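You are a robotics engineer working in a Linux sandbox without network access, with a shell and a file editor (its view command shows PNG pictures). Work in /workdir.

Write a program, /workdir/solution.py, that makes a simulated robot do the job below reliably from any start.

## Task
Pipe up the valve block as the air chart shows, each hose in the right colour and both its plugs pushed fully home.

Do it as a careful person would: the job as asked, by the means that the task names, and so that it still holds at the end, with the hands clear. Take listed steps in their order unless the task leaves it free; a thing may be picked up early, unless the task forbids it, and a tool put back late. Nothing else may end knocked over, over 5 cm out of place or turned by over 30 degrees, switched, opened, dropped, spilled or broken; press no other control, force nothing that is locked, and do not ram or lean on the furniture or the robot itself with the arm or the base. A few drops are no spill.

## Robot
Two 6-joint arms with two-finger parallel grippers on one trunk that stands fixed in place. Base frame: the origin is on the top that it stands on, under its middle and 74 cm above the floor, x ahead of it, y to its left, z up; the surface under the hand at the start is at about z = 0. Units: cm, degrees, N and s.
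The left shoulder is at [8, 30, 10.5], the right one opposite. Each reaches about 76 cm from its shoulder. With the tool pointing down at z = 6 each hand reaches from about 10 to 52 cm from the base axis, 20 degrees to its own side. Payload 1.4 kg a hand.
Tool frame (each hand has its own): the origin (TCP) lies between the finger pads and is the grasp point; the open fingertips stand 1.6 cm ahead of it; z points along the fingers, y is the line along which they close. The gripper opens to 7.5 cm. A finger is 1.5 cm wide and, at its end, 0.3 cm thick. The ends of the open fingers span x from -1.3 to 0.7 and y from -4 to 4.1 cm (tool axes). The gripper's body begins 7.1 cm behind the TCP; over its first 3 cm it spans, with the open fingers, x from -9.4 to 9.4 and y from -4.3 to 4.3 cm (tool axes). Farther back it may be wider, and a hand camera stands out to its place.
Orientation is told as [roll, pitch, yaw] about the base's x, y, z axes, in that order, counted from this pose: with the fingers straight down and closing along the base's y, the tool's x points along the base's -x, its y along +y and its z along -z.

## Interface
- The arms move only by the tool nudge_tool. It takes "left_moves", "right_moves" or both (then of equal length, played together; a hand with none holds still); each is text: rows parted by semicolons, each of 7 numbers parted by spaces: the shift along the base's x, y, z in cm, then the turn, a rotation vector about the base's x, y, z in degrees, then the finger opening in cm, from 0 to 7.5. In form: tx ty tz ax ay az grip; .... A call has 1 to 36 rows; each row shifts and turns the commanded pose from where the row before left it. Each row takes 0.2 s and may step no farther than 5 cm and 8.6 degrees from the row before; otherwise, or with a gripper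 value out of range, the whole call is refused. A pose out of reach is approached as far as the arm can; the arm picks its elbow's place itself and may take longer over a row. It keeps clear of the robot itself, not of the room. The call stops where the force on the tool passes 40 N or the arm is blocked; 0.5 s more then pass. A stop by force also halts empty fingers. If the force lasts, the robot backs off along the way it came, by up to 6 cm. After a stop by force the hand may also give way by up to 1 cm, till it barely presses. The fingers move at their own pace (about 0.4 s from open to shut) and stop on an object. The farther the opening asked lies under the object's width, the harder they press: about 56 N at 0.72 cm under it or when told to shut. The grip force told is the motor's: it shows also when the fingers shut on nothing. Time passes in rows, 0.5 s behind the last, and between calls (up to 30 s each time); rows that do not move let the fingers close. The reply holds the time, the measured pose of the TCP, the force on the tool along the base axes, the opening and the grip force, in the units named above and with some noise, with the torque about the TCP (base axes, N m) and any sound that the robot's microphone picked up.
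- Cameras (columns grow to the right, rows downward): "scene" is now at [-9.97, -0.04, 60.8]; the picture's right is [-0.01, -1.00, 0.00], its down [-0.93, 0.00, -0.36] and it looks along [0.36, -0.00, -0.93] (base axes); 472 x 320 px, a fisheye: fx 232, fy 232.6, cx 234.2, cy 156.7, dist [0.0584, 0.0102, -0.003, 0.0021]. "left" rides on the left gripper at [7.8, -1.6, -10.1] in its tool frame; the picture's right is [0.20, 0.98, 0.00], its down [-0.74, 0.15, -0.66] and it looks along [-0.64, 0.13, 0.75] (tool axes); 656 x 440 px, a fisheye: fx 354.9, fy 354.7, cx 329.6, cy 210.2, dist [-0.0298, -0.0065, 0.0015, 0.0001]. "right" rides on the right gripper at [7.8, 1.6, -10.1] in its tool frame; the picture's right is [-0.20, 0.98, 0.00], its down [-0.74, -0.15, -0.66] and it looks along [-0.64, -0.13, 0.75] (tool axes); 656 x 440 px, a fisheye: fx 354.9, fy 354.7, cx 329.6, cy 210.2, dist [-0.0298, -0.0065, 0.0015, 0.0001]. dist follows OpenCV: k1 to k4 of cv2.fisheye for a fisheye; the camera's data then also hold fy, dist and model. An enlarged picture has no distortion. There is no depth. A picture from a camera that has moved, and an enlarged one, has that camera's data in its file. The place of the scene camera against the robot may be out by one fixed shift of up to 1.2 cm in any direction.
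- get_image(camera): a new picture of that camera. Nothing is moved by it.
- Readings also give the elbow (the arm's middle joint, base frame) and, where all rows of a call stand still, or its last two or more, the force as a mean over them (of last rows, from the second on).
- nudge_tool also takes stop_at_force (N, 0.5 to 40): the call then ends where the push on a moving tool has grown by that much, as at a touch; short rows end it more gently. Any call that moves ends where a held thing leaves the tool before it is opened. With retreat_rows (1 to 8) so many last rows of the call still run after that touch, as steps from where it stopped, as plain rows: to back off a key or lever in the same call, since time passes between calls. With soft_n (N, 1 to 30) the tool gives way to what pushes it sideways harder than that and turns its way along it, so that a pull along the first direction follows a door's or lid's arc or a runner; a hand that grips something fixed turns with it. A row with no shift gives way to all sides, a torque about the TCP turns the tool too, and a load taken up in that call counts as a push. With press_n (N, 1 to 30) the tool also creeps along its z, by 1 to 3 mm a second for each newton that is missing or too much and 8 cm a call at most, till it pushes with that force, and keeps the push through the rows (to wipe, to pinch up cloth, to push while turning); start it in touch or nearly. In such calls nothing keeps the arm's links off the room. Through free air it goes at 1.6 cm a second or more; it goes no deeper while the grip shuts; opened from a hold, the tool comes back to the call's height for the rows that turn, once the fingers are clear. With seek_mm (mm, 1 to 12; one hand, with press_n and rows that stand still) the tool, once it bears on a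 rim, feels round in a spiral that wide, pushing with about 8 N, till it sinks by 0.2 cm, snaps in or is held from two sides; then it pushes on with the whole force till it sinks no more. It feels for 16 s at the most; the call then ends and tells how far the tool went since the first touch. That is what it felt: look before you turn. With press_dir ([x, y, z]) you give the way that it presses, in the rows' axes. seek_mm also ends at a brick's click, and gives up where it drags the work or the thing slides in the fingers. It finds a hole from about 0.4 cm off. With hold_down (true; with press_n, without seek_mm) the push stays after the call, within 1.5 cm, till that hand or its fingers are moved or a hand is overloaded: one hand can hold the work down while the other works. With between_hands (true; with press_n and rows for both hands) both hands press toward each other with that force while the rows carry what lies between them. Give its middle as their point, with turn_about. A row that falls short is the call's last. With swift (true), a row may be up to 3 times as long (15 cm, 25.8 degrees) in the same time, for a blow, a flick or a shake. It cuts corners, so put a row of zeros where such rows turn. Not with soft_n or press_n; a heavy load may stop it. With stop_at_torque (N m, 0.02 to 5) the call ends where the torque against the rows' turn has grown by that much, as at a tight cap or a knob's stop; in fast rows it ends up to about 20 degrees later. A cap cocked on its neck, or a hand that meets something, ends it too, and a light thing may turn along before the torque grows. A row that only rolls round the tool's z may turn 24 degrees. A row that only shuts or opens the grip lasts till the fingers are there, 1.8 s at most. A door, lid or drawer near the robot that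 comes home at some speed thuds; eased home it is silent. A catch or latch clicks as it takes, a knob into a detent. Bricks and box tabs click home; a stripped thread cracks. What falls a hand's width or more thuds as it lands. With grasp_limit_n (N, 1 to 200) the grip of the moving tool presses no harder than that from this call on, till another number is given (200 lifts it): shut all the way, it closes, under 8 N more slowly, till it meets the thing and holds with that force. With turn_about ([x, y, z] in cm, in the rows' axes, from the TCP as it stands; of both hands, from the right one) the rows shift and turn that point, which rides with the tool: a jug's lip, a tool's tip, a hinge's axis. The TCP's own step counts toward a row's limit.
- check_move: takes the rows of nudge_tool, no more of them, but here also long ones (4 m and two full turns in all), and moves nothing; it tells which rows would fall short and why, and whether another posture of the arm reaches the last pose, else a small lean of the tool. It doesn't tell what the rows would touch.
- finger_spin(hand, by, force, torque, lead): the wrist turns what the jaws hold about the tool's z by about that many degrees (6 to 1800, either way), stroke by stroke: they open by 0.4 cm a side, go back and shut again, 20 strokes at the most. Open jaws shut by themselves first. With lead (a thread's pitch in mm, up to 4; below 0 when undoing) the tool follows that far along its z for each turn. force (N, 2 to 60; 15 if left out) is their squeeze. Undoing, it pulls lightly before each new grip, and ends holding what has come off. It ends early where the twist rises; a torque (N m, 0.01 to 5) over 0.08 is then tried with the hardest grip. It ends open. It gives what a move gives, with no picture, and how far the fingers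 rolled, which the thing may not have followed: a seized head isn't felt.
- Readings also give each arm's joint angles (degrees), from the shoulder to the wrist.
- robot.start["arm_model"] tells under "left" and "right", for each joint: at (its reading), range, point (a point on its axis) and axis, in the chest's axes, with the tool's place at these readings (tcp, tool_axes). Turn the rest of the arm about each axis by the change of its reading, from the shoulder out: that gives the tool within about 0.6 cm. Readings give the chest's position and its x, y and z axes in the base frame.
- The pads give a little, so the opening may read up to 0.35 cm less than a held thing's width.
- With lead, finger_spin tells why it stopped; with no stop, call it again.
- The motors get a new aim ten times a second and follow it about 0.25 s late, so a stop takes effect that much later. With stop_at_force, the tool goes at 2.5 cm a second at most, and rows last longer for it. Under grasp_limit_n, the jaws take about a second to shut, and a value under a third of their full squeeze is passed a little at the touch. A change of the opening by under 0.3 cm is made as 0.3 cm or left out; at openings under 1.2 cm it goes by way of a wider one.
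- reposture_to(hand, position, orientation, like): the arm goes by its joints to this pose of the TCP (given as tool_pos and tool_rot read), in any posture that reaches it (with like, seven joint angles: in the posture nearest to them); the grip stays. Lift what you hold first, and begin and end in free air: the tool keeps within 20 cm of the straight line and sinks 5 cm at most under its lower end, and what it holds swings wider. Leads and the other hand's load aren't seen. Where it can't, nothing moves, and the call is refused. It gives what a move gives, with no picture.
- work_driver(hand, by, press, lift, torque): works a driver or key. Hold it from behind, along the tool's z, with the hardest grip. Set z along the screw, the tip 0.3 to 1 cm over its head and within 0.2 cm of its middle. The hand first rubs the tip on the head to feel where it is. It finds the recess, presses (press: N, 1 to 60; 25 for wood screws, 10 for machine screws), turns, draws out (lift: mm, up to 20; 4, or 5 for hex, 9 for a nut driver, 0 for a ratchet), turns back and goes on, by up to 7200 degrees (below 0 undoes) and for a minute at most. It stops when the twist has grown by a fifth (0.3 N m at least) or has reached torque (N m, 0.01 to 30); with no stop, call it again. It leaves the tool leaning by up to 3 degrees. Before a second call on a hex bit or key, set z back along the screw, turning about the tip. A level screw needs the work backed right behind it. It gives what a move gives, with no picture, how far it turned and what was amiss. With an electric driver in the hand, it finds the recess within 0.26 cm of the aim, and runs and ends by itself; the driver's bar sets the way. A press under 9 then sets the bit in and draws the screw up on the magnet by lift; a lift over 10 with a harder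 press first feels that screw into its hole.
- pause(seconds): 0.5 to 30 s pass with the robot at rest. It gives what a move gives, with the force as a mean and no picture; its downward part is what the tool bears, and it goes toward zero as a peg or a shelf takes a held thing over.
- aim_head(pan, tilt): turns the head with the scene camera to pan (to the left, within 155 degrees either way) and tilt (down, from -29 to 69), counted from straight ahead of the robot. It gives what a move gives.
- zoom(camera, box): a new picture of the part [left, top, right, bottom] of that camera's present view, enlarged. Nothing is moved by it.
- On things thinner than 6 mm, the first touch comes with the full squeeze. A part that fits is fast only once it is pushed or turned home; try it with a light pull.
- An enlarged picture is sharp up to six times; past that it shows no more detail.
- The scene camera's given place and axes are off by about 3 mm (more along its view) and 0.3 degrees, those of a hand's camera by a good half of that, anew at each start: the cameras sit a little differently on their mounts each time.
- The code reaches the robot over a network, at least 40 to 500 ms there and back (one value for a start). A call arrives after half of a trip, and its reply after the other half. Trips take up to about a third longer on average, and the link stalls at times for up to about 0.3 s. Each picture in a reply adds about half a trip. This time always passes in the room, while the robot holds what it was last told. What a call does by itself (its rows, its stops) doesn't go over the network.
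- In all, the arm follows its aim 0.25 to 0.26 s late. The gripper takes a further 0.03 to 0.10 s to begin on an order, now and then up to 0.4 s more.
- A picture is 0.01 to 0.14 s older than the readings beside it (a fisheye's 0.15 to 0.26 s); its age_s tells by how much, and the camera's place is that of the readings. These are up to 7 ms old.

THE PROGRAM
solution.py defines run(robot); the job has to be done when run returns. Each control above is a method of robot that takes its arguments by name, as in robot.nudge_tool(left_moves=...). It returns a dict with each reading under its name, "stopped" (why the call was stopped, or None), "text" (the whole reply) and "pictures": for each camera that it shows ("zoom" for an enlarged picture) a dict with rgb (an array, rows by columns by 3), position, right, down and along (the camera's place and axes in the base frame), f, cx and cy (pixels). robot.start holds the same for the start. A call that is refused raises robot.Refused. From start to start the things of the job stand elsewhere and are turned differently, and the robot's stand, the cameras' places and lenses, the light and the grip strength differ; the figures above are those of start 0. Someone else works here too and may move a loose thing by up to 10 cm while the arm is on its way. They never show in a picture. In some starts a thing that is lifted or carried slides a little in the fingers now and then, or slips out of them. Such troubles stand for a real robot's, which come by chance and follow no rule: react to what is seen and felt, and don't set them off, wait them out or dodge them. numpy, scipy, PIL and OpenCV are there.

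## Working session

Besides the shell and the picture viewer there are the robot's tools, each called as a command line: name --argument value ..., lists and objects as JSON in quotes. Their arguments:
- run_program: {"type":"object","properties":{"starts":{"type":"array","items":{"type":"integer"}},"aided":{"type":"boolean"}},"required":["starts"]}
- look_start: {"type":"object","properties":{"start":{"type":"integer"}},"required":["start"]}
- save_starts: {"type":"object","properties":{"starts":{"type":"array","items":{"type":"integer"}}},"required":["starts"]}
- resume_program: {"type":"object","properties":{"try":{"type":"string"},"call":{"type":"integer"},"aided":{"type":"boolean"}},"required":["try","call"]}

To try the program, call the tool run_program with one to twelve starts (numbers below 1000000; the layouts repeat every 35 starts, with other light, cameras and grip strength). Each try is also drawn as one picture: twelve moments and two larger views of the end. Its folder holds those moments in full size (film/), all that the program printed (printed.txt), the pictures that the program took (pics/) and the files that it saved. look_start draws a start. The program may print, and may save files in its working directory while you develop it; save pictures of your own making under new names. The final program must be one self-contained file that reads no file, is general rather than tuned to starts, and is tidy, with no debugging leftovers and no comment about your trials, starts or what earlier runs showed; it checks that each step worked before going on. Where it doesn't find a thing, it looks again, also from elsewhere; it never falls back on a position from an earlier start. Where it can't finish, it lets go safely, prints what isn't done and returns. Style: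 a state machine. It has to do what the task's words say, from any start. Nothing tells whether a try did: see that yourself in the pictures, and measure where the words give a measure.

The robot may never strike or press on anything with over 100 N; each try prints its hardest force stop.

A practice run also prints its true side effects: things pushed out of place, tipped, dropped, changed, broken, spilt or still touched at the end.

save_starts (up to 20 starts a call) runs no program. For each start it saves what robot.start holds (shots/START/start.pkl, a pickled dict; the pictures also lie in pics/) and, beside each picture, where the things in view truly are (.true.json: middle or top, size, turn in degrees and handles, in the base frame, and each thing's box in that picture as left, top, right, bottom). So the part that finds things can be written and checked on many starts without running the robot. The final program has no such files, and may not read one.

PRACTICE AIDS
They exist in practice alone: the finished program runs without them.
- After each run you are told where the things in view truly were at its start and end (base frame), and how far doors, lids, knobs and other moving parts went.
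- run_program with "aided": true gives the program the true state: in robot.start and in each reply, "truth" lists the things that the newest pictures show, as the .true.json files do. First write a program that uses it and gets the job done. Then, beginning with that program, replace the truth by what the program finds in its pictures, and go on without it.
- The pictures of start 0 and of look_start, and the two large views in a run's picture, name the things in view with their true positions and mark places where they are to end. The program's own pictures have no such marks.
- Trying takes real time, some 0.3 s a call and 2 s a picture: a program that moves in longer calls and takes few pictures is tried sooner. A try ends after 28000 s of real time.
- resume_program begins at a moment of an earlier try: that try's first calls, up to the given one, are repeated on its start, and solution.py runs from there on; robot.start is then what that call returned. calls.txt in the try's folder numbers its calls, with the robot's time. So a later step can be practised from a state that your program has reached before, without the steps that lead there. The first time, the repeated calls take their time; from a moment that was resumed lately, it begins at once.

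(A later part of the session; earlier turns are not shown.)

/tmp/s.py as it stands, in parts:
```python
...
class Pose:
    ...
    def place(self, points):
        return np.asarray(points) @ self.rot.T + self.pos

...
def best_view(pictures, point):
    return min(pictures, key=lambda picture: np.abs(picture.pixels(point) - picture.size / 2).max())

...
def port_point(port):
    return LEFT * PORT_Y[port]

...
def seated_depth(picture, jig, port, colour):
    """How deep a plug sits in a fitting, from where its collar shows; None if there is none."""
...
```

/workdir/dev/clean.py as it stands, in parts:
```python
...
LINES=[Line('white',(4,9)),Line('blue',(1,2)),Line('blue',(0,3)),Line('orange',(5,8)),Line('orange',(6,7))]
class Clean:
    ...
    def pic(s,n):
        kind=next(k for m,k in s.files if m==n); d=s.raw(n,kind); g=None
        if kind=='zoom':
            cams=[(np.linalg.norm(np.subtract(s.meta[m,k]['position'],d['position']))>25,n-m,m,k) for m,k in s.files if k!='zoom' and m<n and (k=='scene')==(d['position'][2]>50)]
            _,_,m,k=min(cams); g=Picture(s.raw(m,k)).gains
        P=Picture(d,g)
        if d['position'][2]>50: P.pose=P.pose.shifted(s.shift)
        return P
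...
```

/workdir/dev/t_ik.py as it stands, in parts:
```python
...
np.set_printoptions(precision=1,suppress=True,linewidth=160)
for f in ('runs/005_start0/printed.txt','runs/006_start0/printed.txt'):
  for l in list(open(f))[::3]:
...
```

run_program --starts '[20,21,22,23,24,25,26,27,28,29,30,31]'

```text
start 20: the program ran to its end; ended at 896 s after 585 calls; force stops 0; side effects: none; picture: runs/032_start20/film.png
truly, at the start (base frame, cm): blue air hose middle [34.9, 30.4, 0.4]; blue hose plug middle [36.8, 49.4, 0.6], turned -9.0 degrees; blue hose plug middle [33.1, 11.5, 0.6], turned 173.0 degrees; blue air hose middle [18.2, 22.1, 0.3]; blue hose plug middle [21.6, 40.9, 0.7], turned 167.0 degrees; blue hose plug middle [15.2, 3.3, 0.7], turned 167.0 degrees; orange air hose middle [31.4, -22.9, 0.3]; orange hose plug middle [31.0, -3.8, 0.7], turned 180.0 degrees; orange hose plug middle [31.8, -41.9, 0.7], turned 2.0 degrees; orange air hose middle [24.0, -14.1, 0.3]; orange hose plug middle [27.5, 4.7, 0.7], turned 168.0 degrees; orange hose plug middle [20.7, -32.8, 0.7], turned -10.0 degrees; white air hose middle [19.1, 2.1, 0.4]; white hose plug middle [30.0, 23.4, 0.6], turned 140.0 degrees; white hose plug middle [14.8, -21.8, 0.6], turned -6.0 degrees; blue stock tote middle [32.0, -55.0, 3.8], turned -90.0 degrees
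truly, at the end (base frame, cm): blue air hose middle [28.0, 19.5, 3.0]; blue hose plug middle [36.8, 30.0, 4.5], turned -90.0 degrees; blue hose plug middle [36.8, 9.0, 4.5], turned -92.0 degrees; blue air hose middle [26.8, 18.0, 3.0]; blue hose plug middle [36.9, 23.0, 4.5], turned -90.0 degrees; blue hose plug middle [36.8, 13.0, 4.5], turned -100.0 degrees; orange air hose middle [27.0, -7.9, 2.5]; orange hose plug middle [36.8, -3.0, 4.5], turned -88.0 degrees; orange hose plug middle [36.8, -13.0, 4.5], turned -90.0 degrees; orange air hose middle [27.7, -8.6, 3.1]; orange hose plug middle [36.8, 1.0, 4.5], turned -88.0 degrees; orange hose plug middle [36.9, -18.0, 4.5], turned -90.0 degrees; white air hose middle [27.2, -11.5, 3.0]; white hose plug middle [36.8, 5.0, 4.5], turned 90.0 degrees; white hose plug middle [36.8, -28.5, 4.5], turned 91.0 degrees
All hoses are fitted.

start 21: the program ran to its end; ended at 1293 s after 700 calls; force stops 0; side effects: none; picture: runs/032_start21/film.png
truly, at the start (base frame, cm): blue air hose middle [33.9, 23.5, 0.3]; blue hose plug middle [33.9, 42.6, 0.7], turned 179.0 degrees; blue hose plug middle [34.0, 4.5, 0.7], turned 1.0 degrees; blue air hose middle [14.1, 15.7, 0.3]; blue hose plug middle [14.5, -3.3, 0.7], turned 1.0 degrees; orange air hose middle [28.0, -16.2, 0.3]; orange hose plug middle [27.8, 2.8, 0.7], turned 179.0 degrees; orange hose plug middle [28.2, -35.3, 0.7], turned 1.0 degrees; orange air hose middle [21.2, -16.3, 0.3]; orange hose plug middle [22.6, 2.7, 0.7], turned 175.0 degrees; orange hose plug middle [19.8, -35.2, 0.7], turned -4.0 degrees; white air hose middle [18.6, 5.5, 0.3]; white hose plug middle [19.3, 30.0, 0.7], turned -1.0 degrees; white hose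 plug middle [17.9, -19.1, 0.7], turned -1.0 degrees; blue stock tote middle [32.0, 60.0, 3.8], turned -90.0 degrees; blue stock tote middle [62.0, 60.0, 3.8], turned -90.0 degrees
truly, at the end (base frame, cm): blue air hose middle [27.0, 13.3, 2.7]; blue hose plug middle [36.8, 18.0, 4.5], turned 89.0 degrees; blue hose plug middle [36.8, 8.0, 4.5], turned 90.0 degrees; blue air hose middle [28.0, 14.4, 3.4]; blue hose plug middle [36.9, 25.0, 4.5], turned -89.0 degrees; blue hose plug middle [36.8, 4.0, 4.5], turned -125.0 degrees; orange air hose middle [27.7, -13.4, 2.9]; orange hose plug middle [36.8, -4.0, 4.5], turned 79.0 degrees; orange hose plug middle [36.8, -23.0, 4.5], turned -90.0 degrees; orange air hose middle [26.8, -12.8, 3.1]; orange hose plug middle [36.8, -8.0, 4.5], turned 82.0 degrees; orange hose plug middle [36.9, -18.0, 4.5], turned -90.0 degrees; white air hose middle [27.5, -16.7, 2.2]; white hose plug middle [36.8, 0.0, 4.5], turned -85.0 degrees; white hose plug middle [36.9, -33.5, 4.5], turned -90.0 degrees
All hoses are fitted.

start 22: the program ran to its end; ended at 1002 s after 598 calls; force stops 0; side effects: none; picture: runs/032_start22/film.png
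truly, at the start (base frame, cm): blue air hose middle [31.5, 28.9, 0.4]; blue hose plug middle [31.1, 48.0, 0.6], turned -179.0 degrees; blue hose plug middle [32.2, 9.9, 0.6], turned 0.0 degrees; blue air hose middle [23.7, 20.8, 0.5]; blue hose plug middle [20.1, 39.5, 0.6], turned -172.0 degrees; blue hose plug middle [29.7, 2.9, 0.7], turned 10.0 degrees; orange air hose middle [22.3, -19.8, 0.5]; orange hose plug middle [15.2, -2.2, 0.6], turned -161.0 degrees; orange hose plug middle [31.5, -36.4, 0.7], turned 28.0 degrees; orange air hose middle [27.4, -27.4, 0.4]; orange hose plug middle [28.3, -8.5, 0.6], turned 174.0 degrees; orange hose plug middle [28.7, -46.4, 0.6], turned 5.0 degrees; white air hose middle [21.2, -9.5, 0.9]; white hose plug middle [30.7, 12.8, 0.8], turned 153.0 degrees; white hose plug middle [17.3, -33.5, 0.6], turned -2.0 degrees; blue stock tote middle [32.0, 60.0, 3.8], turned -90.0 degrees
truly, at the end (base frame, cm): blue air hose middle [27.2, 13.5, 2.9]; blue hose plug middle [36.8, 18.0, 4.5], turned 89.0 degrees; blue hose plug middle [36.8, 8.0, 4.5], turned 91.0 degrees; blue air hose middle [28.0, 14.4, 3.2]; blue hose plug middle [36.8, 25.0, 4.5], turned -90.0 degrees; blue hose plug middle [36.8, 4.0, 4.5], turned -90.0 degrees; orange air hose middle [27.9, -13.9, 3.1]; orange hose plug middle [36.8, -23.0, 4.5], turned 90.0 degrees; orange air hose middle [27.1, -13.5, 2.5]; orange hose plug middle [36.8, -18.0, 4.5], turned 91.0 degrees; white air hose middle [27.5, -16.0, 3.1]; white hose plug middle [36.8, 0.0, 4.5], turned 90.0 degrees; white hose plug middle [36.8, -33.5, 4.5], turned 90.0 degrees
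All hoses are fitted.

start 23: the program ran to its end; ended at 899 s after 549 calls; force stops 0; side effects: none; picture: runs/032_start23/film.png
truly, at the start (base frame, cm): blue air hose middle [29.8, 36.3, 0.3]; blue hose plug middle [30.5, 55.4, 0.7], turned 177.0 degrees; blue hose plug middle [29.2, 17.3, 0.7], turned -1.0 degrees; blue air hose middle [20.8, 37.9, 0.3]; blue hose plug middle [26.8, 56.0, 0.7], turned 161.0 degrees; blue hose plug middle [14.8, 19.8, 0.7], turned -18.0 degrees; orange air hose middle [33.9, -11.9, 0.3]; orange hose plug middle [34.4, 7.1, 0.7], turned 177.0 degrees; orange hose plug middle [33.5, -31.0, 0.7], turned -1.0 degrees; orange air hose middle [24.1, -8.3, 0.4]; orange hose plug middle [27.3, 10.2, 0.6], turned -1.0 degrees; orange hose plug middle [15.4, -24.8, 0.6], turned 142.0 degrees; white air hose middle [18.4, -1.4, 0.5]; white hose plug middle [19.5, 22.7, 0.6], turned 169.0 degrees; white hose plug middle [25.9, -23.9, 0.7], turned 28.0 degrees; blue stock tote middle [32.0, -45.0, 3.8], turned -90.0 degrees
truly, at the end (base frame, cm): blue air hose middle [28.1, 29.4, 3.0]; blue hose plug middle [36.9, 40.0, 4.5], turned -90.0 degrees; blue hose plug middle [36.8, 19.0, 4.5], turned -93.0 degrees; blue air hose middle [26.8, 28.3, 3.0]; blue hose plug middle [36.8, 33.0, 4.5], turned 80.0 degrees; blue hose plug middle [36.8, 23.0, 4.5], turned -91.0 degrees; orange air hose middle [27.0, 2.8, 2.7]; orange hose plug middle [36.8, 7.0, 4.5], turned 88.0 degrees; orange hose plug middle [36.8, -3.0, 4.5], turned 91.0 degrees; orange air hose middle [27.7, 1.1, 2.7]; orange hose plug middle [36.8, 11.0, 4.5], turned -89.0 degrees; orange hose plug middle [36.8, -8.0, 4.5], turned -91.0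 degrees; white air hose middle [27.3, -1.7, 3.0]; white hose plug middle [36.8, -18.5, 4.5], turned 91.0 degrees
All hoses are fitted.

start 24: the program ran to its end; ended at 983 s after 621 calls; force stops 0; side effects: none; picture: runs/032_start24/film.png
truly, at the start (base frame, cm): blue air hose middle [33.6, 26.3, 0.4]; blue hose plug middle [38.7, 44.6, 0.6], turned 157.0 degrees; blue hose plug middle [30.9, 7.5, 0.6], turned -8.0 degrees; blue air hose middle [27.7, 24.9, 0.3]; blue hose plug middle [31.5, 43.6, 0.7], turned 167.0 degrees; blue hose plug middle [24.1, 6.2, 0.7], turned -11.0 degrees; orange air hose middle [19.8, -16.2, 0.3]; orange hose plug middle [17.2, 2.7, 0.7], turned -176.0 degrees; orange hose plug middle [22.8, -35.0, 0.7], turned -171.0 degrees; orange air hose middle [24.7, -27.5, 0.3]; orange hose plug middle [25.8, -8.5, 0.7], turned 176.0 degrees; orange hose plug middle [23.7, -46.5, 0.7], turned -3.0 degrees; white air hose middle [21.4, 2.9, 0.3]; white hose plug middle [20.7, 27.4, 0.7], turned 2.0 degrees; white hose plug middle [23.6, -21.5, 0.7], turned -171.0 degrees; blue stock tote middle [32.0, 60.0, 3.8], turned -90.0 degrees
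truly, at the end (base frame, cm): blue air hose middle [27.0, 13.6, 2.7]; blue hose plug middle [36.8, 18.0, 4.5], turned 90.0 degrees; blue hose plug middle [36.8, 8.0, 4.5], turned 90.0 degrees; blue air hose middle [28.0, 14.5, 3.4]; blue hose plug middle [36.9, 25.0, 4.5], turned -90.0 degrees; blue hose plug middle [36.8, 4.0, 4.5], turned -91.0 degrees; orange air hose middle [27.6, -13.5, 3.2]; orange hose plug middle [36.8, -23.0, 4.5], turned -90.0 degrees; orange air hose middle [26.9, -13.0, 2.6]; orange hose plug middle [36.8, -18.0, 4.5], turned -91.0 degrees; white air hose middle [27.6, -16.8, 2.2]; white hose plug middle [36.8, 0.0, 4.5], turned 90.0 degrees; white hose plug middle [36.8, -33.5, 4.5], turned 90.0 degrees
All hoses are fitted.

start 25: the program ran to its end; ended at 1158 s after 660 calls; force stops 0; side effects: none; picture: runs/032_start25/film.png
truly, at the start (base frame, cm): blue air hose middle [33.2, 25.2, 0.3]; blue hose plug middle [35.2, 44.1, 0.7], turned 173.0 degrees; blue hose plug middle [31.2, 6.2, 0.7], turned -5.0 degrees; blue air hose middle [26.1, 24.7, 0.4]; blue hose plug middle [29.3, 43.5, 0.6], turned 171.0 degrees; blue hose plug middle [24.7, 5.8, 0.6], turned -1.0 degrees; orange air hose middle [28.5, -26.9, 0.4]; orange hose plug middle [32.5, -8.8, 0.6], turned -2.0 degrees; orange hose plug middle [18.0, -42.1, 0.6], turned 133.0 degrees; orange air hose middle [19.8, -24.4, 0.3]; orange hose plug middle [24.2, -5.8, 0.7], turned 166.0 degrees; orange hose plug middle [15.4, -42.9, 0.7], turned -13.0 degrees; white air hose middle [29.2, 5.7, 0.4]; white hose plug middle [34.7, 29.6, 0.7], turned -86.0 degrees; white hose plug middle [26.8, -18.6, 0.7], turned -180.0 degrees; blue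 stock tote middle [32.0, 60.0, 3.8], turned -90.0 degrees
truly, at the end (base frame, cm): blue air hose middle [28.2, 14.2, 3.1]; blue hose plug middle [36.8, 25.0, 4.5], turned 90.0 degrees; blue hose plug middle [36.8, 4.0, 4.5], turned 90.0 degrees; blue air hose middle [26.8, 13.1, 3.0]; blue hose plug middle [36.8, 18.0, 4.5], turned -86.0 degrees; blue hose plug middle [36.8, 8.0, 4.5], turned 92.0 degrees; orange air hose middle [27.4, -14.7, 2.8]; orange hose plug middle [36.8, -18.0, 4.5], turned -91.0 degrees; orange air hose middle [27.6, -13.4, 3.4]; orange hose plug middle [36.8, -23.0, 4.5], turned -90.0 degrees; white air hose middle [27.3, -16.8, 2.9]; white hose plug middle [36.8, 0.0, 4.5], turned -89.0 degrees; white hose plug middle [36.8, -33.5, 4.5], turned 90.0 degrees
All hoses are fitted.

start 26: the program ran to its end; ended at 1143 s after 669 calls; force stops 0; side effects: none; picture: runs/032_start26/film.png
truly, at the start (base frame, cm): blue air hose middle [32.5, 21.8, 0.3]; blue hose plug middle [34.2, 40.8, 0.7], turned 174.0 degrees; blue hose plug middle [30.9, 2.8, 0.7], turned -4.0 degrees; blue air hose middle [22.7, 26.7, 0.3]; blue hose plug middle [23.2, 45.7, 0.7], turned 177.0 degrees; blue hose plug middle [22.1, 7.6, 0.7], turned -1.0 degrees; orange air hose middle [33.1, -28.6, 0.3]; orange hose plug middle [32.5, -9.6, 0.7], turned -180.0 degrees; orange hose plug middle [33.7, -47.7, 0.7], turned 2.0 degrees; orange air hose middle [14.1, -12.7, 0.4]; orange hose plug middle [12.4, 6.3, 0.6], turned -172.0 degrees; white air hose middle [15.8, -1.9, 0.3]; white hose plug middle [12.3, 22.3, 0.7], turned -171.0 degrees; white hose plug middle [19.2, -26.3, 0.7], turned 8.0 degrees; blue stock tote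 middle [32.0, 60.0, 3.8], turned -90.0 degrees; blue stock tote middle [62.0, 60.0, 3.8], turned -90.0 degrees
truly, at the end (base frame, cm): blue air hose middle [28.1, 14.4, 3.0]; blue hose plug middle [36.8, 25.0, 4.5], turned -88.0 degrees; blue hose plug middle [36.8, 4.0, 4.5], turned 90.0 degrees; blue air hose middle [26.8, 13.0, 3.0]; blue hose plug middle [36.8, 8.0, 4.5], turned -92.0 degrees; orange air hose middle [27.7, -13.4, 2.9]; orange hose plug middle [36.8, -4.0, 4.5], turned 89.0 degrees; orange hose plug middle [36.8, -23.0, 4.5], turned -90.0 degrees; orange air hose middle [26.9, -12.8, 3.0]; orange hose plug middle [36.8, -8.0, 4.5], turned 90.0 degrees; orange hose plug middle [36.8, -18.0, 4.5], turned 92.0 degrees; white air hose middle [27.5, -16.8, 2.2]; white hose plug middle [36.8, 0.0, 4.5], turned -89.0 degrees; white hose plug middle [36.8, -33.5, 4.5], turned -92.0 degrees
All hoses are fitted.

start 27: the program ran to its end; ended at 1051 s after 599 calls; force stops 0; side effects: none; picture: runs/032_start27/film.png
truly, at the start (base frame, cm): blue air hose middle [32.8, 23.6, 0.3]; blue hose plug middle [31.1, 42.6, 0.7], turned -176.0 degrees; blue hose plug middle [34.4, 4.6, 0.7], turned 6.0 degrees; blue air hose middle [14.9, 16.0, 0.5]; blue hose plug middle [23.9, 32.5, 0.6], turned -38.0 degrees; blue hose plug middle [10.2, -2.3, 0.6], turned 175.0 degrees; orange air hose middle [29.6, -22.9, 0.3]; orange hose plug middle [29.0, -3.8, 0.7], turned -179.0 degrees; orange hose plug middle [30.4, -41.9, 0.7], turned 3.0 degrees; orange air hose middle [19.1, -18.5, 0.4]; orange hose plug middle [23.2, 0.1, 0.6], turned 170.0 degrees; white air hose middle [19.6, 5.5, 0.5]; white hose plug middle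 [13.0, 29.0, 0.6], turned -155.0 degrees; white hose plug middle [23.4, -18.7, 0.7], turned 4.0 degrees; blue stock tote middle [32.0, 60.0, 3.8], turned -90.0 degrees; blue stock tote middle [62.0, 60.0, 3.8], turned -90.0 degrees
truly, at the end (base frame, cm): blue air hose middle [26.9, 13.2, 2.7]; blue air hose middle [27.9, 14.5, 3.4]; orange air hose middle [27.3, -15.3, 3.2]; orange hose plug middle [36.8, -18.0, 4.5], turned -91.0 degrees; orange air hose middle [27.6, -13.4, 3.5]; orange hose plug middle [36.8, -23.0, 4.5], turned -90.0 degrees; white air hose middle [27.4, -16.8, 2.3]; white hose plug middle [36.8, -33.5, 4.5], turned -90.0 degrees
All hoses are fitted.

start 28: the program ran to its end; ended at 887 s after 510 calls; force stops 0; side effects: none; picture: runs/032_start28/film.png
truly, at the start (base frame, cm): blue air hose middle [35.4, 33.4, 0.3]; blue hose plug middle [36.5, 52.4, 0.7], turned 175.0 degrees; blue hose plug middle [34.4, 14.3, 0.7], turned -3.0 degrees; blue air hose middle [16.2, 27.7, 0.3]; blue hose plug middle [20.2, 46.3, 0.7], turned 151.0 degrees; blue hose plug middle [12.8, 9.0, 0.7], turned 171.0 degrees; orange air hose middle [29.1, -9.3, 0.3]; orange hose plug middle [29.2, 9.7, 0.7], turned 178.0 degrees; orange hose plug middle [29.0, -28.4, 0.7], turned 0.0 degrees; orange air hose middle [21.9, -10.3, 0.4]; orange hose plug middle [21.9, 8.7, 0.6], turned 174.0 degrees; orange hose plug middle [24.6, -29.1, 0.6], turned 11.0 degrees; white air hose middle [18.3, 0.7, 0.3]; white hose plug middle [19.4, 25.2, 0.7], turned 37.0 degrees; white hose plug middle [18.7, -23.9, 0.7], turned 7.0 degrees; blue stock tote middle [32.0, -50.0, 3.8], turned -90.0 degrees
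truly, at the end (base frame, cm): blue air hose middle [28.1, 24.4, 3.0]; blue hose plug middle [36.8, 35.0, 4.5], turned -89.0 degrees; blue hose plug middle [36.8, 14.0, 4.5], turned 90.0 degrees; blue air hose middle [26.8, 23.1, 3.1]; blue hose plug middle [36.9, 28.0, 4.5], turned -90.0 degrees; blue hose plug middle [36.8, 18.0, 4.5], turned -95.0 degrees; orange air hose middle [27.7, -3.5, 3.0]; orange hose plug middle [36.8, 6.0, 4.5], turned 86.0 degrees; orange hose plug middle [36.8, -13.0, 4.5], turned -91.0 degrees; orange air hose middle [26.8, -2.8, 3.1]; orange hose plug middle [36.8, 2.0, 4.5], turned 90.0 degrees; orange hose plug middle [36.8, -8.0, 4.5], turned 89.0 degrees; white air hose middle [27.5, -6.8, 2.2]; white hose plug middle [36.8, 10.0, 4.5], turned -88.0 degrees; white hose plug middle [36.8, -23.5, 4.5], turned -91.0 degrees
All hoses are fitted.

start 29: the program ran to its end; ended at 887 s after 552 calls; force stops 0; side effects: none; picture: runs/032_start29/film.png
truly, at the start (base frame, cm): blue air hose middle [32.4, 38.5, 0.3]; blue hose plug middle [34.8, 57.4, 0.7], turned 172.0 degrees; blue hose plug middle [30.1, 19.6, 0.7], turned -7.0 degrees; blue air hose middle [16.0, 29.4, 0.3]; blue hose plug middle [21.2, 47.8, 0.7], turned 164.0 degrees; blue hose plug middle [10.8, 11.1, 0.7], turned -16.0 degrees; orange air hose middle [24.1, -2.1, 0.5]; orange hose plug middle [23.3, 16.8, 0.6], turned 177.0 degrees; orange hose plug middle [29.0, -20.3, 0.6], turned 21.0 degrees; orange air hose middle [22.3, -11.9, 0.3]; orange hose plug middle [24.0, 7.0, 0.7], turned 175.0 degrees; orange hose plug middle [20.5, -30.9, 0.7], turned -5.0 degrees; white air hose middle [18.7, 15.3, 0.4]; white hose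 plug middle [16.8, 39.7, 0.7], turned -109.0 degrees; white hose plug middle [20.5, -9.2, 0.7], turned 5.0 degrees; blue stock tote middle [32.0, 70.0, 3.8], turned -90.0 degrees
truly, at the end (base frame, cm): blue air hose middle [28.1, 24.4, 2.7]; blue hose plug middle [36.8, 35.0, 4.5], turned -90.0 degrees; blue hose plug middle [36.8, 14.0, 4.5], turned 96.0 degrees; blue air hose middle [31.2, 17.6, 4.6]; blue hose plug middle [36.8, 28.0, 4.5], turned 87.0 degrees; blue hose plug middle [36.8, 17.9, 4.5], turned 92.0 degrees; orange air hose middle [27.0, -2.8, 2.4]; orange hose plug middle [36.8, 2.0, 4.5], turned 89.0 degrees; orange hose plug middle [36.8, -8.0, 4.5], turned -97.0 degrees; orange air hose middle [27.5, -3.5, 3.7]; orange hose plug middle [36.8, 6.0, 4.5], turned -91.0 degrees; orange hose plug middle [36.8, -13.0, 4.5], turned -90.0 degrees; white air hose middle [27.3, -6.4, 2.8]; white hose plug middle [36.8, 10.0, 4.5], turned -90.0 degrees; white hose plug middle [36.8, -23.5, 4.5], turned -90.0 degrees
All hoses are fitted.

start 30: the program ran to its end; ended at 899 s after 552 calls; force stops 0; side effects: none; picture: runs/032_start30/film.png
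truly, at the start (base frame, cm): blue air hose middle [35.3, 32.4, 0.3]; blue hose plug middle [36.5, 51.4, 0.7], turned 175.0 degrees; blue hose plug middle [34.0, 13.4, 0.7], turned -3.0 degrees; blue air hose middle [19.3, 27.1, 0.3]; blue hose plug middle [22.9, 45.8, 0.7], turned 168.0 degrees; blue hose plug middle [15.7, 8.4, 0.7], turned -10.0 degrees; orange air hose middle [33.9, -18.6, 0.3]; orange hose plug middle [34.5, 0.4, 0.7], turned 177.0 degrees; orange hose plug middle [33.4, -37.7, 0.7], turned -1.0 degrees; orange air hose middle [23.8, -5.3, 0.3]; orange hose plug middle [27.1, 13.5, 0.7], turned 168.0 degrees; orange hose plug middle [20.0, -23.9, 0.7], turned -13.0 degrees; white air hose middle [21.8, 7.1, 0.4]; white hose plug middle [21.1, 31.7, 0.7], turned 1.0 degrees; white hose plug middle [25.2, -17.0, 0.7], turned -122.0 degrees; blue stock tote middle [32.0, -50.0, 3.8], turned -90.0 degrees
truly, at the end (base frame, cm): blue air hose middle [26.9, 23.0, 3.0]; blue hose plug middle [36.8, 28.0, 4.5], turned -80.0 degrees; blue hose plug middle [36.8, 18.0, 4.5], turned 90.0 degrees; blue air hose middle [28.0, 24.5, 3.0]; blue hose plug middle [36.8, 35.0, 4.5], turned -90.0 degrees; blue hose plug middle [36.8, 14.0, 4.5], turned -91.0 degrees; orange air hose middle [26.9, -2.9, 3.0]; orange hose plug middle [36.8, -8.0, 4.5], turned 91.0 degrees; orange air hose middle [27.8, -3.6, 2.7]; orange hose plug middle [36.8, -13.0, 4.5], turned -91.0 degrees; white air hose middle [27.5, -6.6, 2.8]; white hose plug middle [36.8, -23.5, 4.5], turned 90.0 degrees
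All hoses are fitted.

start 31: the program ran to its end; ended at 1054 s after 549 calls; force stops 0; side effects: none; picture: runs/032_start31/film.png
truly, at the start (base frame, cm): blue air hose middle [31.5, 23.5, 0.3]; blue hose plug middle [29.2, 42.4, 0.7], turned -174.0 degrees; blue hose plug middle [33.9, 4.6, 0.7], turned 8.0 degrees; blue air hose middle [20.5, 22.2, 0.4]; blue hose plug middle [22.9, 41.0, 0.6], turned 171.0 degrees; blue hose plug middle [20.2, 3.2, 0.6], turned 3.0 degrees; orange air hose middle [27.3, -14.1, 0.3]; orange hose plug middle [23.1, 4.5, 0.7], turned -168.0 degrees; orange hose plug middle [31.5, -32.7, 0.7], turned 13.0 degrees; orange air hose middle [21.7, -24.9, 0.3]; orange hose plug middle [24.0, -5.9, 0.7], turned 173.0 degrees; orange hose plug middle [19.5, -43.8, 0.7], turned -6.0 degrees; white air hose middle [18.0, -1.7, 0.3]; white hose plug middle [16.0, 22.8, 0.7], turned 5.0 degrees; white hose plug middle [20.1, -26.2, 0.7], turned 7.0 degrees; blue stock tote middle [32.0, 60.0, 3.8], turned -90.0 degrees
truly, at the end (base frame, cm): blue air hose middle [26.9, 13.2, 2.7]; blue air hose middle [28.0, 14.4, 3.4]; orange air hose middle [26.8, -12.9, 3.0]; orange hose plug middle [36.8, -8.0, 4.5], turned -90.0 degrees; orange hose plug middle [36.8, -18.0, 4.5], turned -91.0 degrees; orange air hose middle [27.7, -13.7, 2.9]; orange hose plug middle [36.8, -23.0, 4.5], turned 91.0 degrees; white air hose middle [27.5, -16.8, 2.1]; white hose plug middle [36.8, -33.5, 4.5], turned -91.0 degrees
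All hoses are fitted.
```

View /workdir/runs/032_start29/film.png

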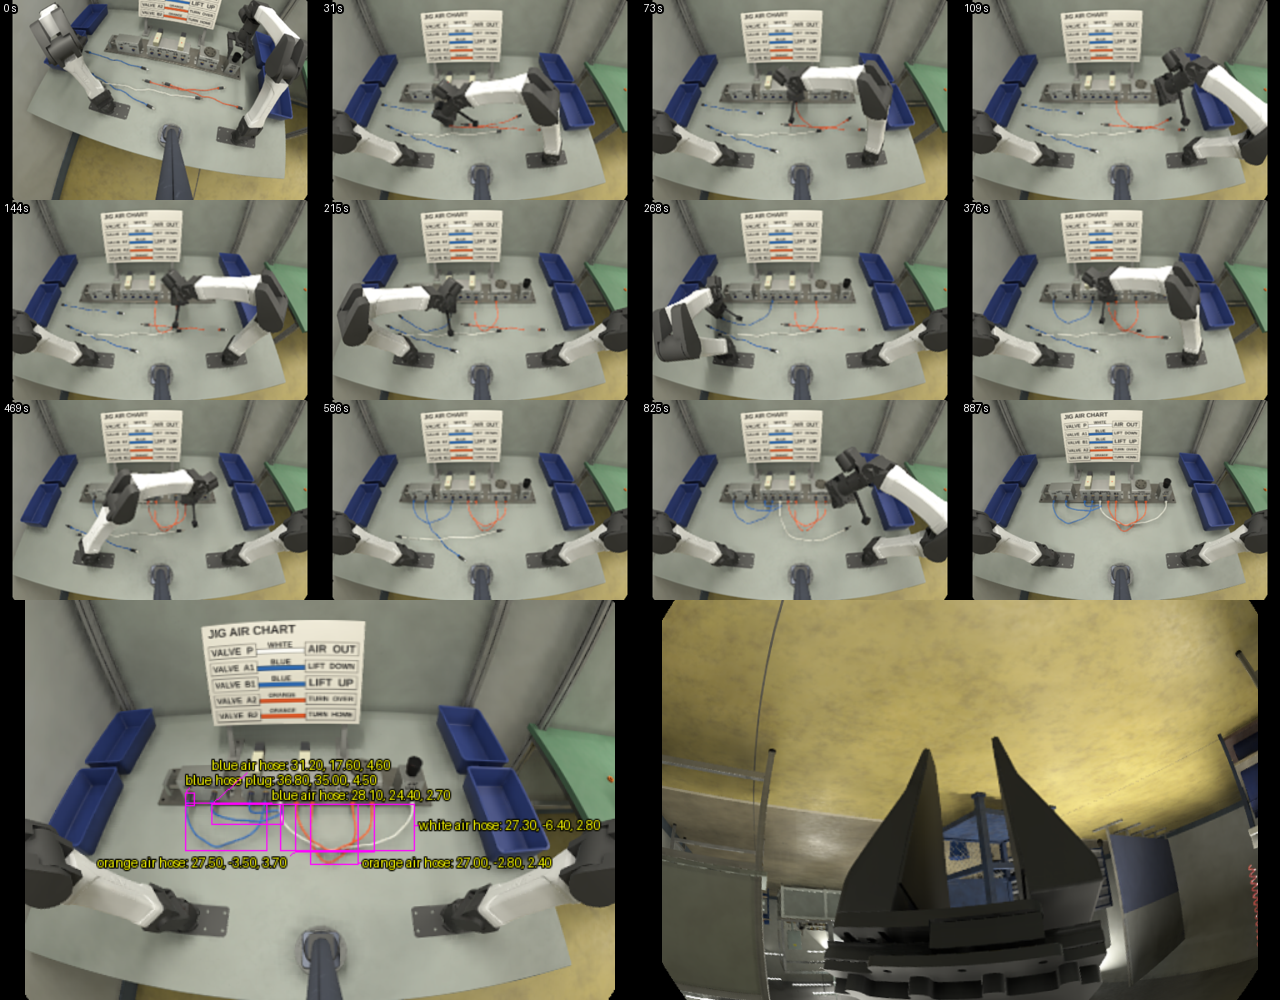

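View /workdir/runs/032_start27/film.png

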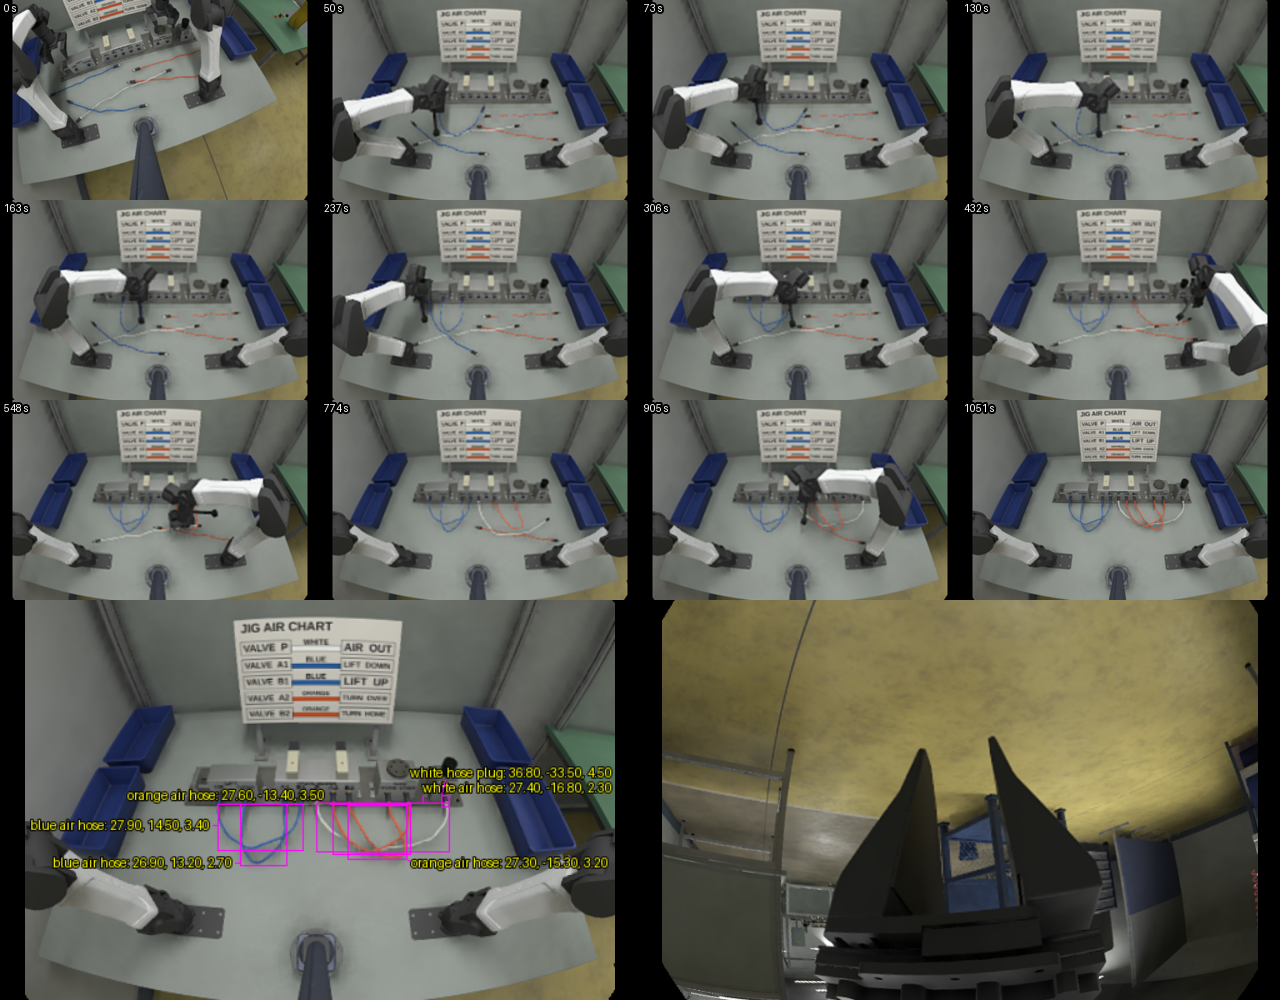

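```bash
cd /workdir; ls runs/032_start29 runs/032_start29/film; ls runs/032_start29/pics | tail -8; tail -12 runs/032_start29/calls.txt | cut -c1-200; cat dev/clean.py
```

```text
runs/032_start29:
calls.txt
film
film.png
pics
printed.txt
solution.py

runs/032_start29/film:
00_0s.png
01_31s.png
02_73s.png
03_109s.png
04_144s.png
05_215s.png
06_268s.png
07_376s.png
08_469s.png
09_586s.png
10_825s.png
11_887s.png
593_right.json
593_right.png
598_zoom.json
598_zoom.png
599_zoom.json
599_zoom.png
600_zoom.json
600_zoom.png
541 869.7 s nudge_tool
542 869.8 s get_image
543 871.5 s nudge_tool
544 873.7 s nudge_tool
545 873.8 s get_image
546 875.3 s nudge_tool
547 876.5 s nudge_tool
548 884.4 s nudge_tool
549 886.0 s nudge_tool
550 886.1 s zoom
551 886.3 s zoom
552 886.5 s zoom
"""loads a try of the clean build from its pictures"""
from lib import *
import json,os
LINES=[Line('white',(4,9)),Line('blue',(1,2)),Line('blue',(0,3)),Line('orange',(5,8)),Line('orange',(6,7))]
class Clean:
    def __init__(s,name):
        s.dir=glob.glob('/workdir/runs/'+name)[0]; s.files={}
        for f in glob.glob(s.dir+'/pics/*.json'):
            n,kind=os.path.basename(f)[:-5].split('_'); s.files[int(n),kind]=f[:-5]
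        s.calls={int(l.split()[0]):(float(l.split()[1]),l.split()[3]) for l in open(s.dir+'/calls.txt')}
        s.calls=collections.defaultdict(lambda:(0,""),s.calls)
        s.meta={k:json.load(open(f+'.json')) for k,f in s.files.items()}
        s.head=sorted(n for (n,kind),m in s.meta.items() if kind=='zoom' and m['position'][2]>50)
        s.shift=np.zeros(3)
        P=[s.pic(n) for n in s.head[:6]]
        jig=refine_jig(P[3:6],find_jig_roughly(P[:3])); s.shift=(PORT_Z-jig.pos[2])*UP; s.jig=jig.shifted(s.shift)
        runs=[]
        for n in s.head:
            if runs and runs[-1][-1]==n-1: runs[-1].append(n)
            else: runs.append([n])
        s.blocks=runs
    def raw(s,n,kind):
        d=dict(s.meta[n,kind]); d['rgb']=cv2.imread(s.files[n,kind]+'.png')[...,::-1]; return d
    def pic(s,n):
        kind=next(k for m,k in s.files if m==n); d=s.raw(n,kind); g=None
        if kind=='zoom':
            cams=[(np.linalg.norm(np.subtract(s.meta[m,k]['position'],d['position']))>25,n-m,m,k) for m,k in s.files if k!='zoom' and m<n and (k=='scene')==(d['position'][2]>50)]
            _,_,m,k=min(cams); g=Picture(s.raw(m,k)).gains
        P=Picture(d,g)
        if d['position'][2]>50: P.pose=P.pose.shifted(s.shift)
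        return P
    def table(s,k):
        P=[s.pic(n) for n in s.blocks[k][-3:]]; return TableMap(P,np.array([22,2,0]),23,64),P
    def seated(s,k):
        b=s.blocks[k]
        if k==0: return []
        if len(b)<6: return s.seated(k-1)
        faces=[s.pic(n) for n in b[:3]]; out=[]
        for line in LINES:
            for port in line.ports:
                p=best_view(faces,s.jig.place(port_point(port))); d=seated_depth(p,s.jig,port,line.colour)
                if find_bore(p,s.jig.inverse()@p.pose,port,0.2)[1]<=0.73 and d is not None: out.append(plug_in_port(s.jig,port,line.colour,min(d,HOME_DEPTH)))
        return out
    def state(s,k,earlier=None):
        t,P=s.table(k); seated=s.seated(k)
        H=map_hoses(t,s.jig,LINES,seated,earlier or {c:[] for c in COLOURS})
        return Planner(Room(s.jig,t,[p.port for p in seated]),LINES,H,History()),t,P,H
    def sheet(s,ks,cols=2,x=(200,1080),overlay=True,scale=1,out='/workdir/pics/m.png'):
        ims=[]
        for k in ks:
            m=None
            if overlay:
                pl,t,P,H=s.state(k); im=draw_map(t,P,H,[p for h in H for p in h.plugs]); m=pl.next_move()
            else: t,P=s.table(k); im=draw_map(t,P)
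            px=lambda p:(int(im.shape[1]-1-t.cells(p)[0]),int(im.shape[0]-1-t.cells(p)[1]))
            if m:
                cv2.circle(im,px(m.grip.pos),9,(255,255,255),2); cv2.arrowedLine(im,px(m.grip.pos),px(m.goal.pos),(255,255,255),2,tipLength=.1)
                if m.laid: cv2.line(im,px(m.laid.at(0)),px(m.laid.at(4.5)),(0,0,0),4)
            im=im[:,x[0]:x[1]].copy(); cv2.putText(im,'k%d call %d %.0fs %s'%(k,s.blocks[k][-1],s.calls[s.blocks[k][-1]][0],'%s %s %.1f'%(m.kind,m.side,m.cost) if m else ''),(5,im.shape[0]-10),0,0.7,(255,255,0),2); ims.append(im)
        while len(ims)%cols: ims.append(ims[0]*0)
        im=np.vstack([np.hstack(ims[i:i+cols]) for i in range(0,len(ims),cols)])
        cv2.imwrite(out,cv2.resize(im,None,fx=scale,fy=scale,interpolation=cv2.INTER_AREA)[...,::-1])
if __name__=='__main__':
    c=Clean(sys.argv[1]); print([(k,b[-1],len(b),c.calls[b[-1]][0]) for k,b in enumerate(c.blocks)])
    if len(sys.argv)>2: c.sheet(*eval(sys.argv[2]))
```

```bash
cd /workdir/dev; cat > fin.py <<'E'
from clean import *
rows=[]
names=sys.argv[1:]
for name in names:
    c=Clean(name); b=c.blocks[-1][-3:]; faces=[c.pic(n) for n in b]
    d={}
    for line in LINES:
        for port in line.ports:
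            p=best_view(faces,c.jig.place(port_point(port))); d[port]=seated_depth(p,c.jig,port,line.colour)
    print(name,'jig y %.1f'%c.jig.pos[1],' '.join('%s'%('%.2f'%d[k] if d[k] is not None else ' -- ') for k in range(10)), '|', open(c.dir+'/printed.txt').read().strip())
    ims=[cv2.imread(c.files[n,'zoom']+'.png') for n in b]
    ims=[cv2.resize(i,(int(i.shape[1]*210/i.shape[0]),210),interpolation=cv2.INTER_AREA) for i in ims]
    r=np.hstack(ims); r=cv2.resize(r,(1700,int(210*1700/r.shape[1]))); cv2.putText(r,name,(5,20),0,0.7,(0,255,255),2); rows.append(r)
for i in range(0,len(rows),6): cv2.imwrite('/workdir/pics/fin%d.png'%(i//6),np.vstack(rows[i:i+6]))
E
python fin.py $(for s in $(seq 20 31); do echo 032_start$s; done)
```

```text
032_start20 jig y 4.0 1.66 1.68 1.64 1.64 1.66 1.66 1.66 1.66 1.68 1.66 | All hoses are fitted.
032_start21 jig y 0.9 1.62 1.62 1.66 1.66 1.66 1.66 1.66 1.66 1.64 1.64 | All hoses are fitted.
032_start22 jig y -0.2 1.62 1.54 1.62 1.62 1.58 1.60 1.62 1.62 1.60 1.62 | All hoses are fitted.
032_start23 jig y 14.4 1.66 1.68 1.64 1.64 1.64 1.62 1.66 1.66 1.64 1.62 | All hoses are fitted.
032_start24 jig y 1.1 1.68 1.68 1.62 1.64 1.64 1.62 1.64 1.62 1.64 1.64 | All hoses are fitted.
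032_start25 jig y -0.1 1.66 1.64 1.60 1.62 1.62 1.62 1.62 1.52 1.64 1.62 | All hoses are fitted.
032_start26 jig y -0.0 1.64 1.66 1.66 1.64 1.64 1.64 1.66 1.64 1.66 1.64 | All hoses are fitted.
032_start27 jig y 0.2 1.64 1.62 1.62 1.62 1.60 1.62 1.62 1.60 1.64 1.60 | All hoses are fitted.
032_start28 jig y 9.3 1.64 1.64 1.64 1.64 1.64 1.60 1.62 1.62 1.60 1.60 | All hoses are fitted.
032_start29 jig y 9.4 1.70 1.70 1.64 1.62 1.64 1.64 1.64 1.64 1.64 1.62 | All hoses are fitted.
032_start30 jig y 11.2  --   --   --   --   --   --   --  1.68 1.68 1.70 | All hoses are fitted.
032_start31 jig y 0.8 1.66 1.64 1.66 1.66 1.62 1.66 1.66 1.62 1.62 1.62 | All hoses are fitted.
```

View /workdir/pics/fin0.png

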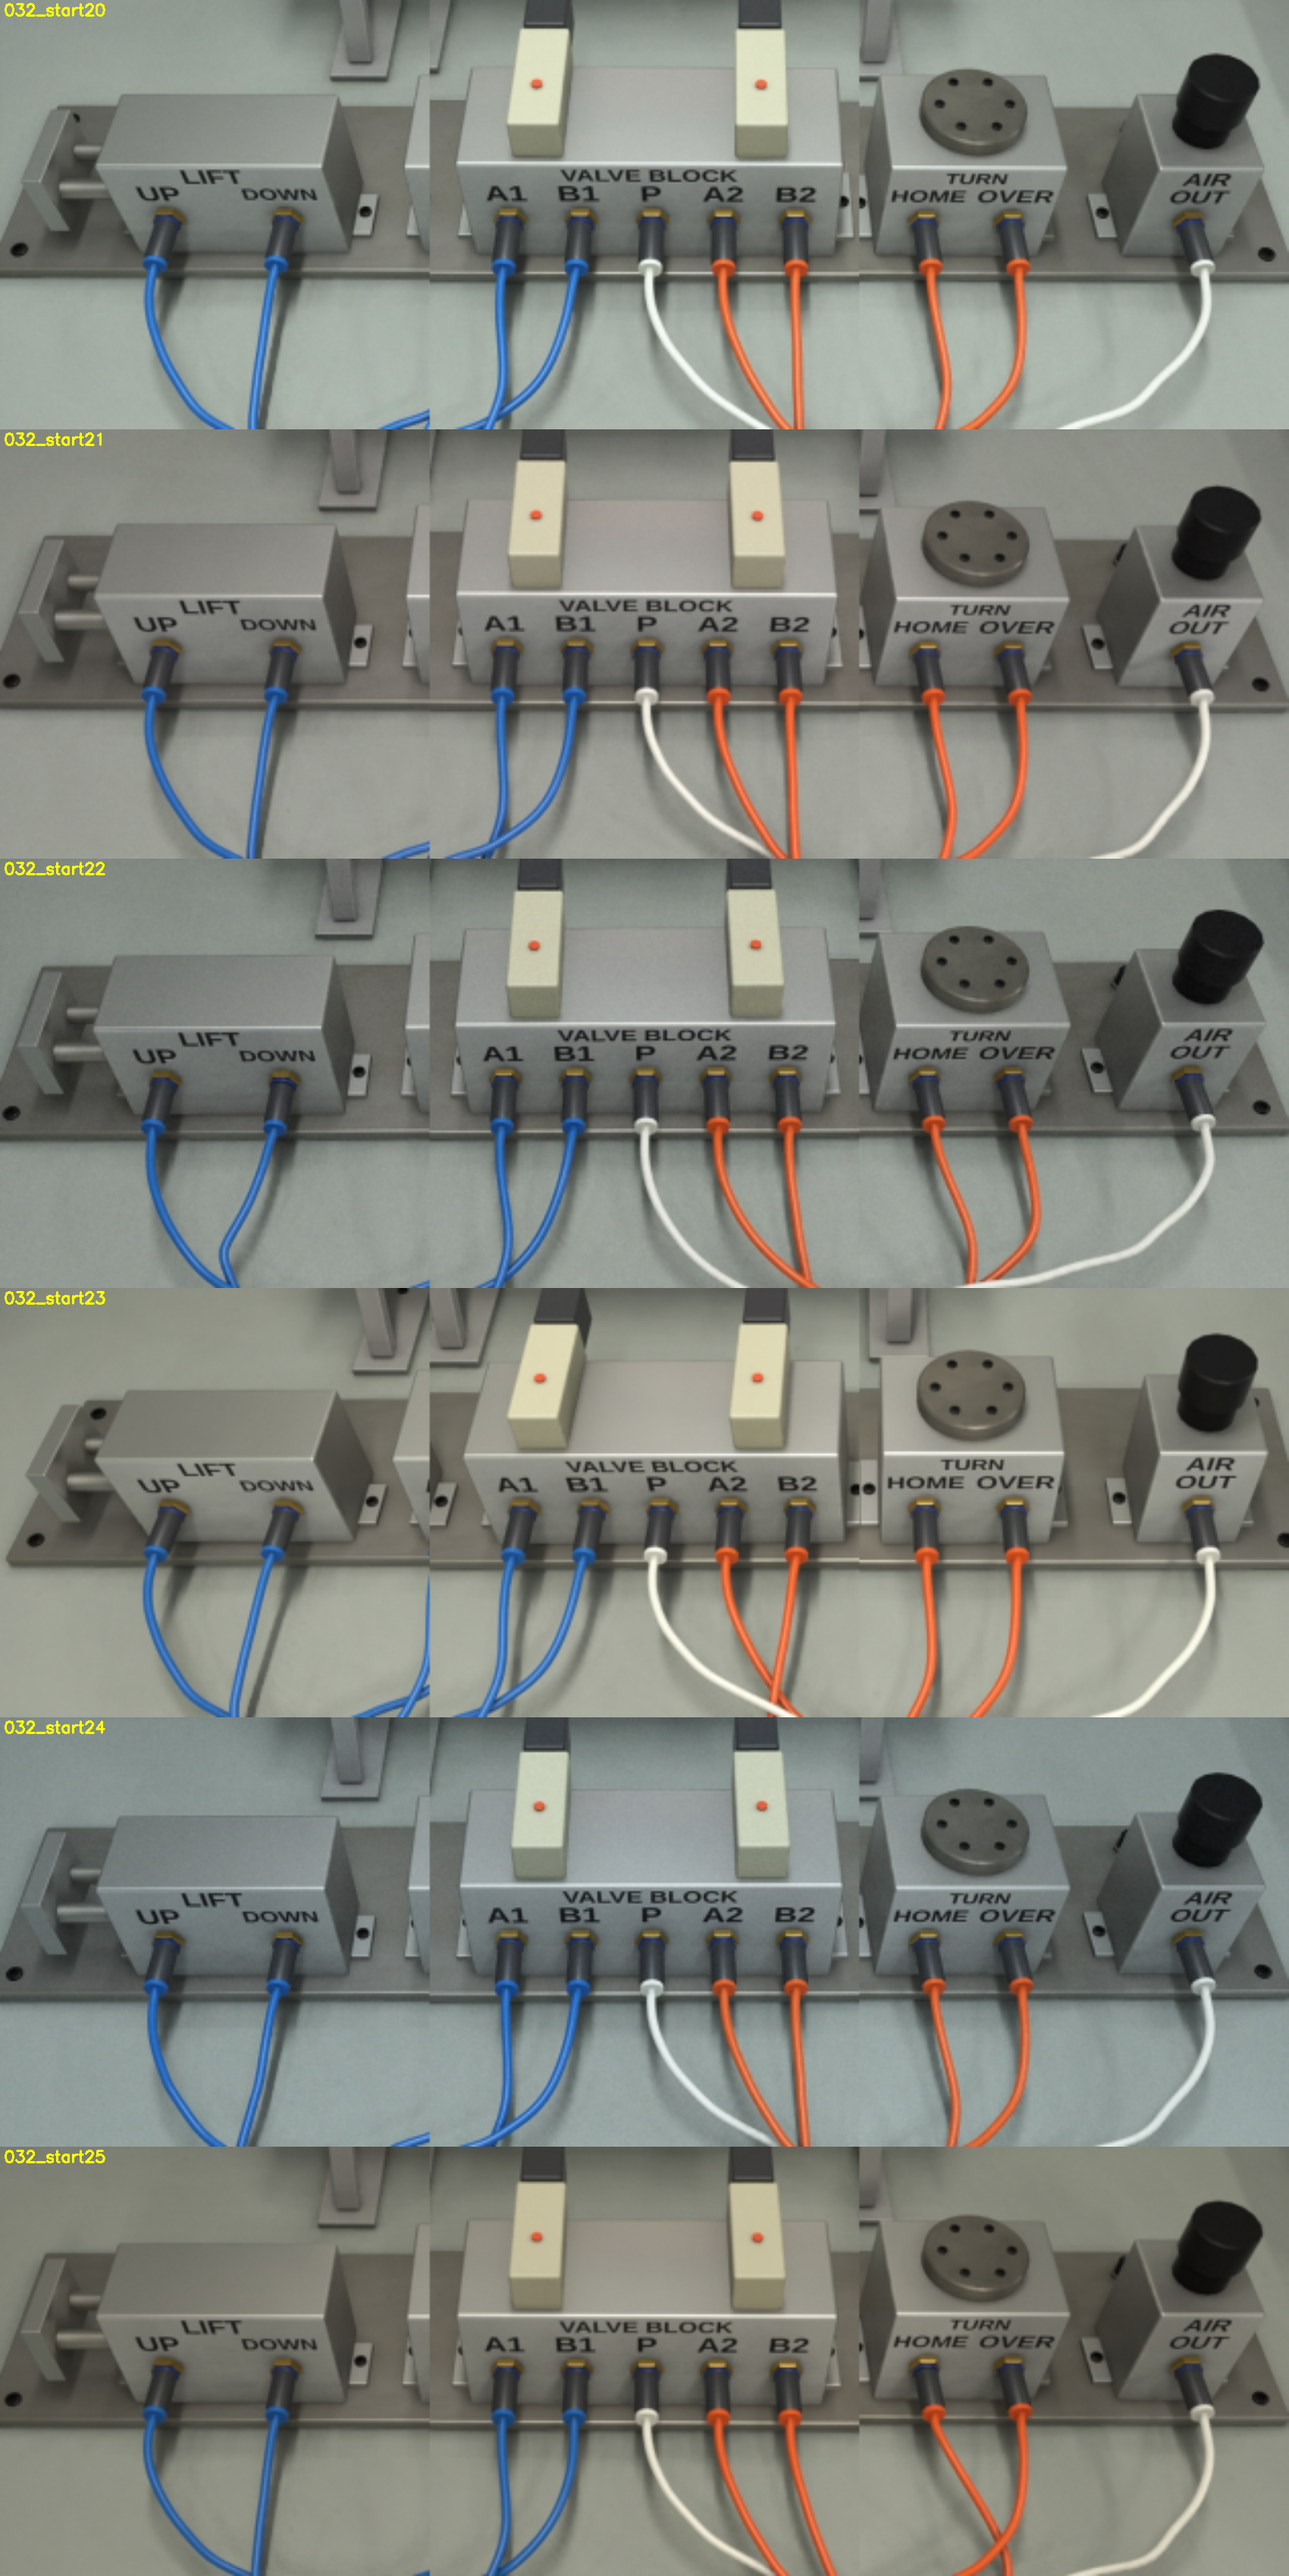

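View /workdir/pics/fin1.png

```text
read_image /workdir/pics/fin1.png failed: ret.returncode=1, ret.stderr=b'convert: the picture is 1700x4530 pixels; each side may be at most 4096\n'
```

```bash
cd /workdir/dev; python clean.py 032_start30; tail -12 ../runs/032_start30/calls.txt; ls ../runs/032_start30/pics | tail -14
```

```text
[(0, 15, 10, 24.0), (1, 68, 6, 101.6), (2, 117, 6, 192.9), (3, 172, 6, 302.5), (4, 194, 4, 334.6), (5, 197, 2, 337.8), (6, 254, 6, 424.9), (7, 306, 6, 507.2), (8, 362, 6, 596.1), (9, 417, 6, 674.0), (10, 473, 6, 784.4), (11, 495, 6, 813.9), (12, 541, 6, 877.1), (13, 597, 2, 0), (14, 599, 1, 0)]
541 877.1 s nudge_tool
542 878.5 s nudge_tool
543 879.7 s nudge_tool
544 882.9 s nudge_tool
545 883.0 s get_image
546 884.5 s nudge_tool
547 885.9 s nudge_tool
548 893.7 s nudge_tool
549 898.7 s nudge_tool
550 898.8 s zoom
551 899.0 s zoom
552 899.1 s zoom
576_right.json
576_right.png
578_right.json
578_right.png
584_right.json
584_right.png
591_right.json
591_right.png
596_zoom.json
596_zoom.png
597_zoom.json
597_zoom.png
599_zoom.json
599_zoom.png
```

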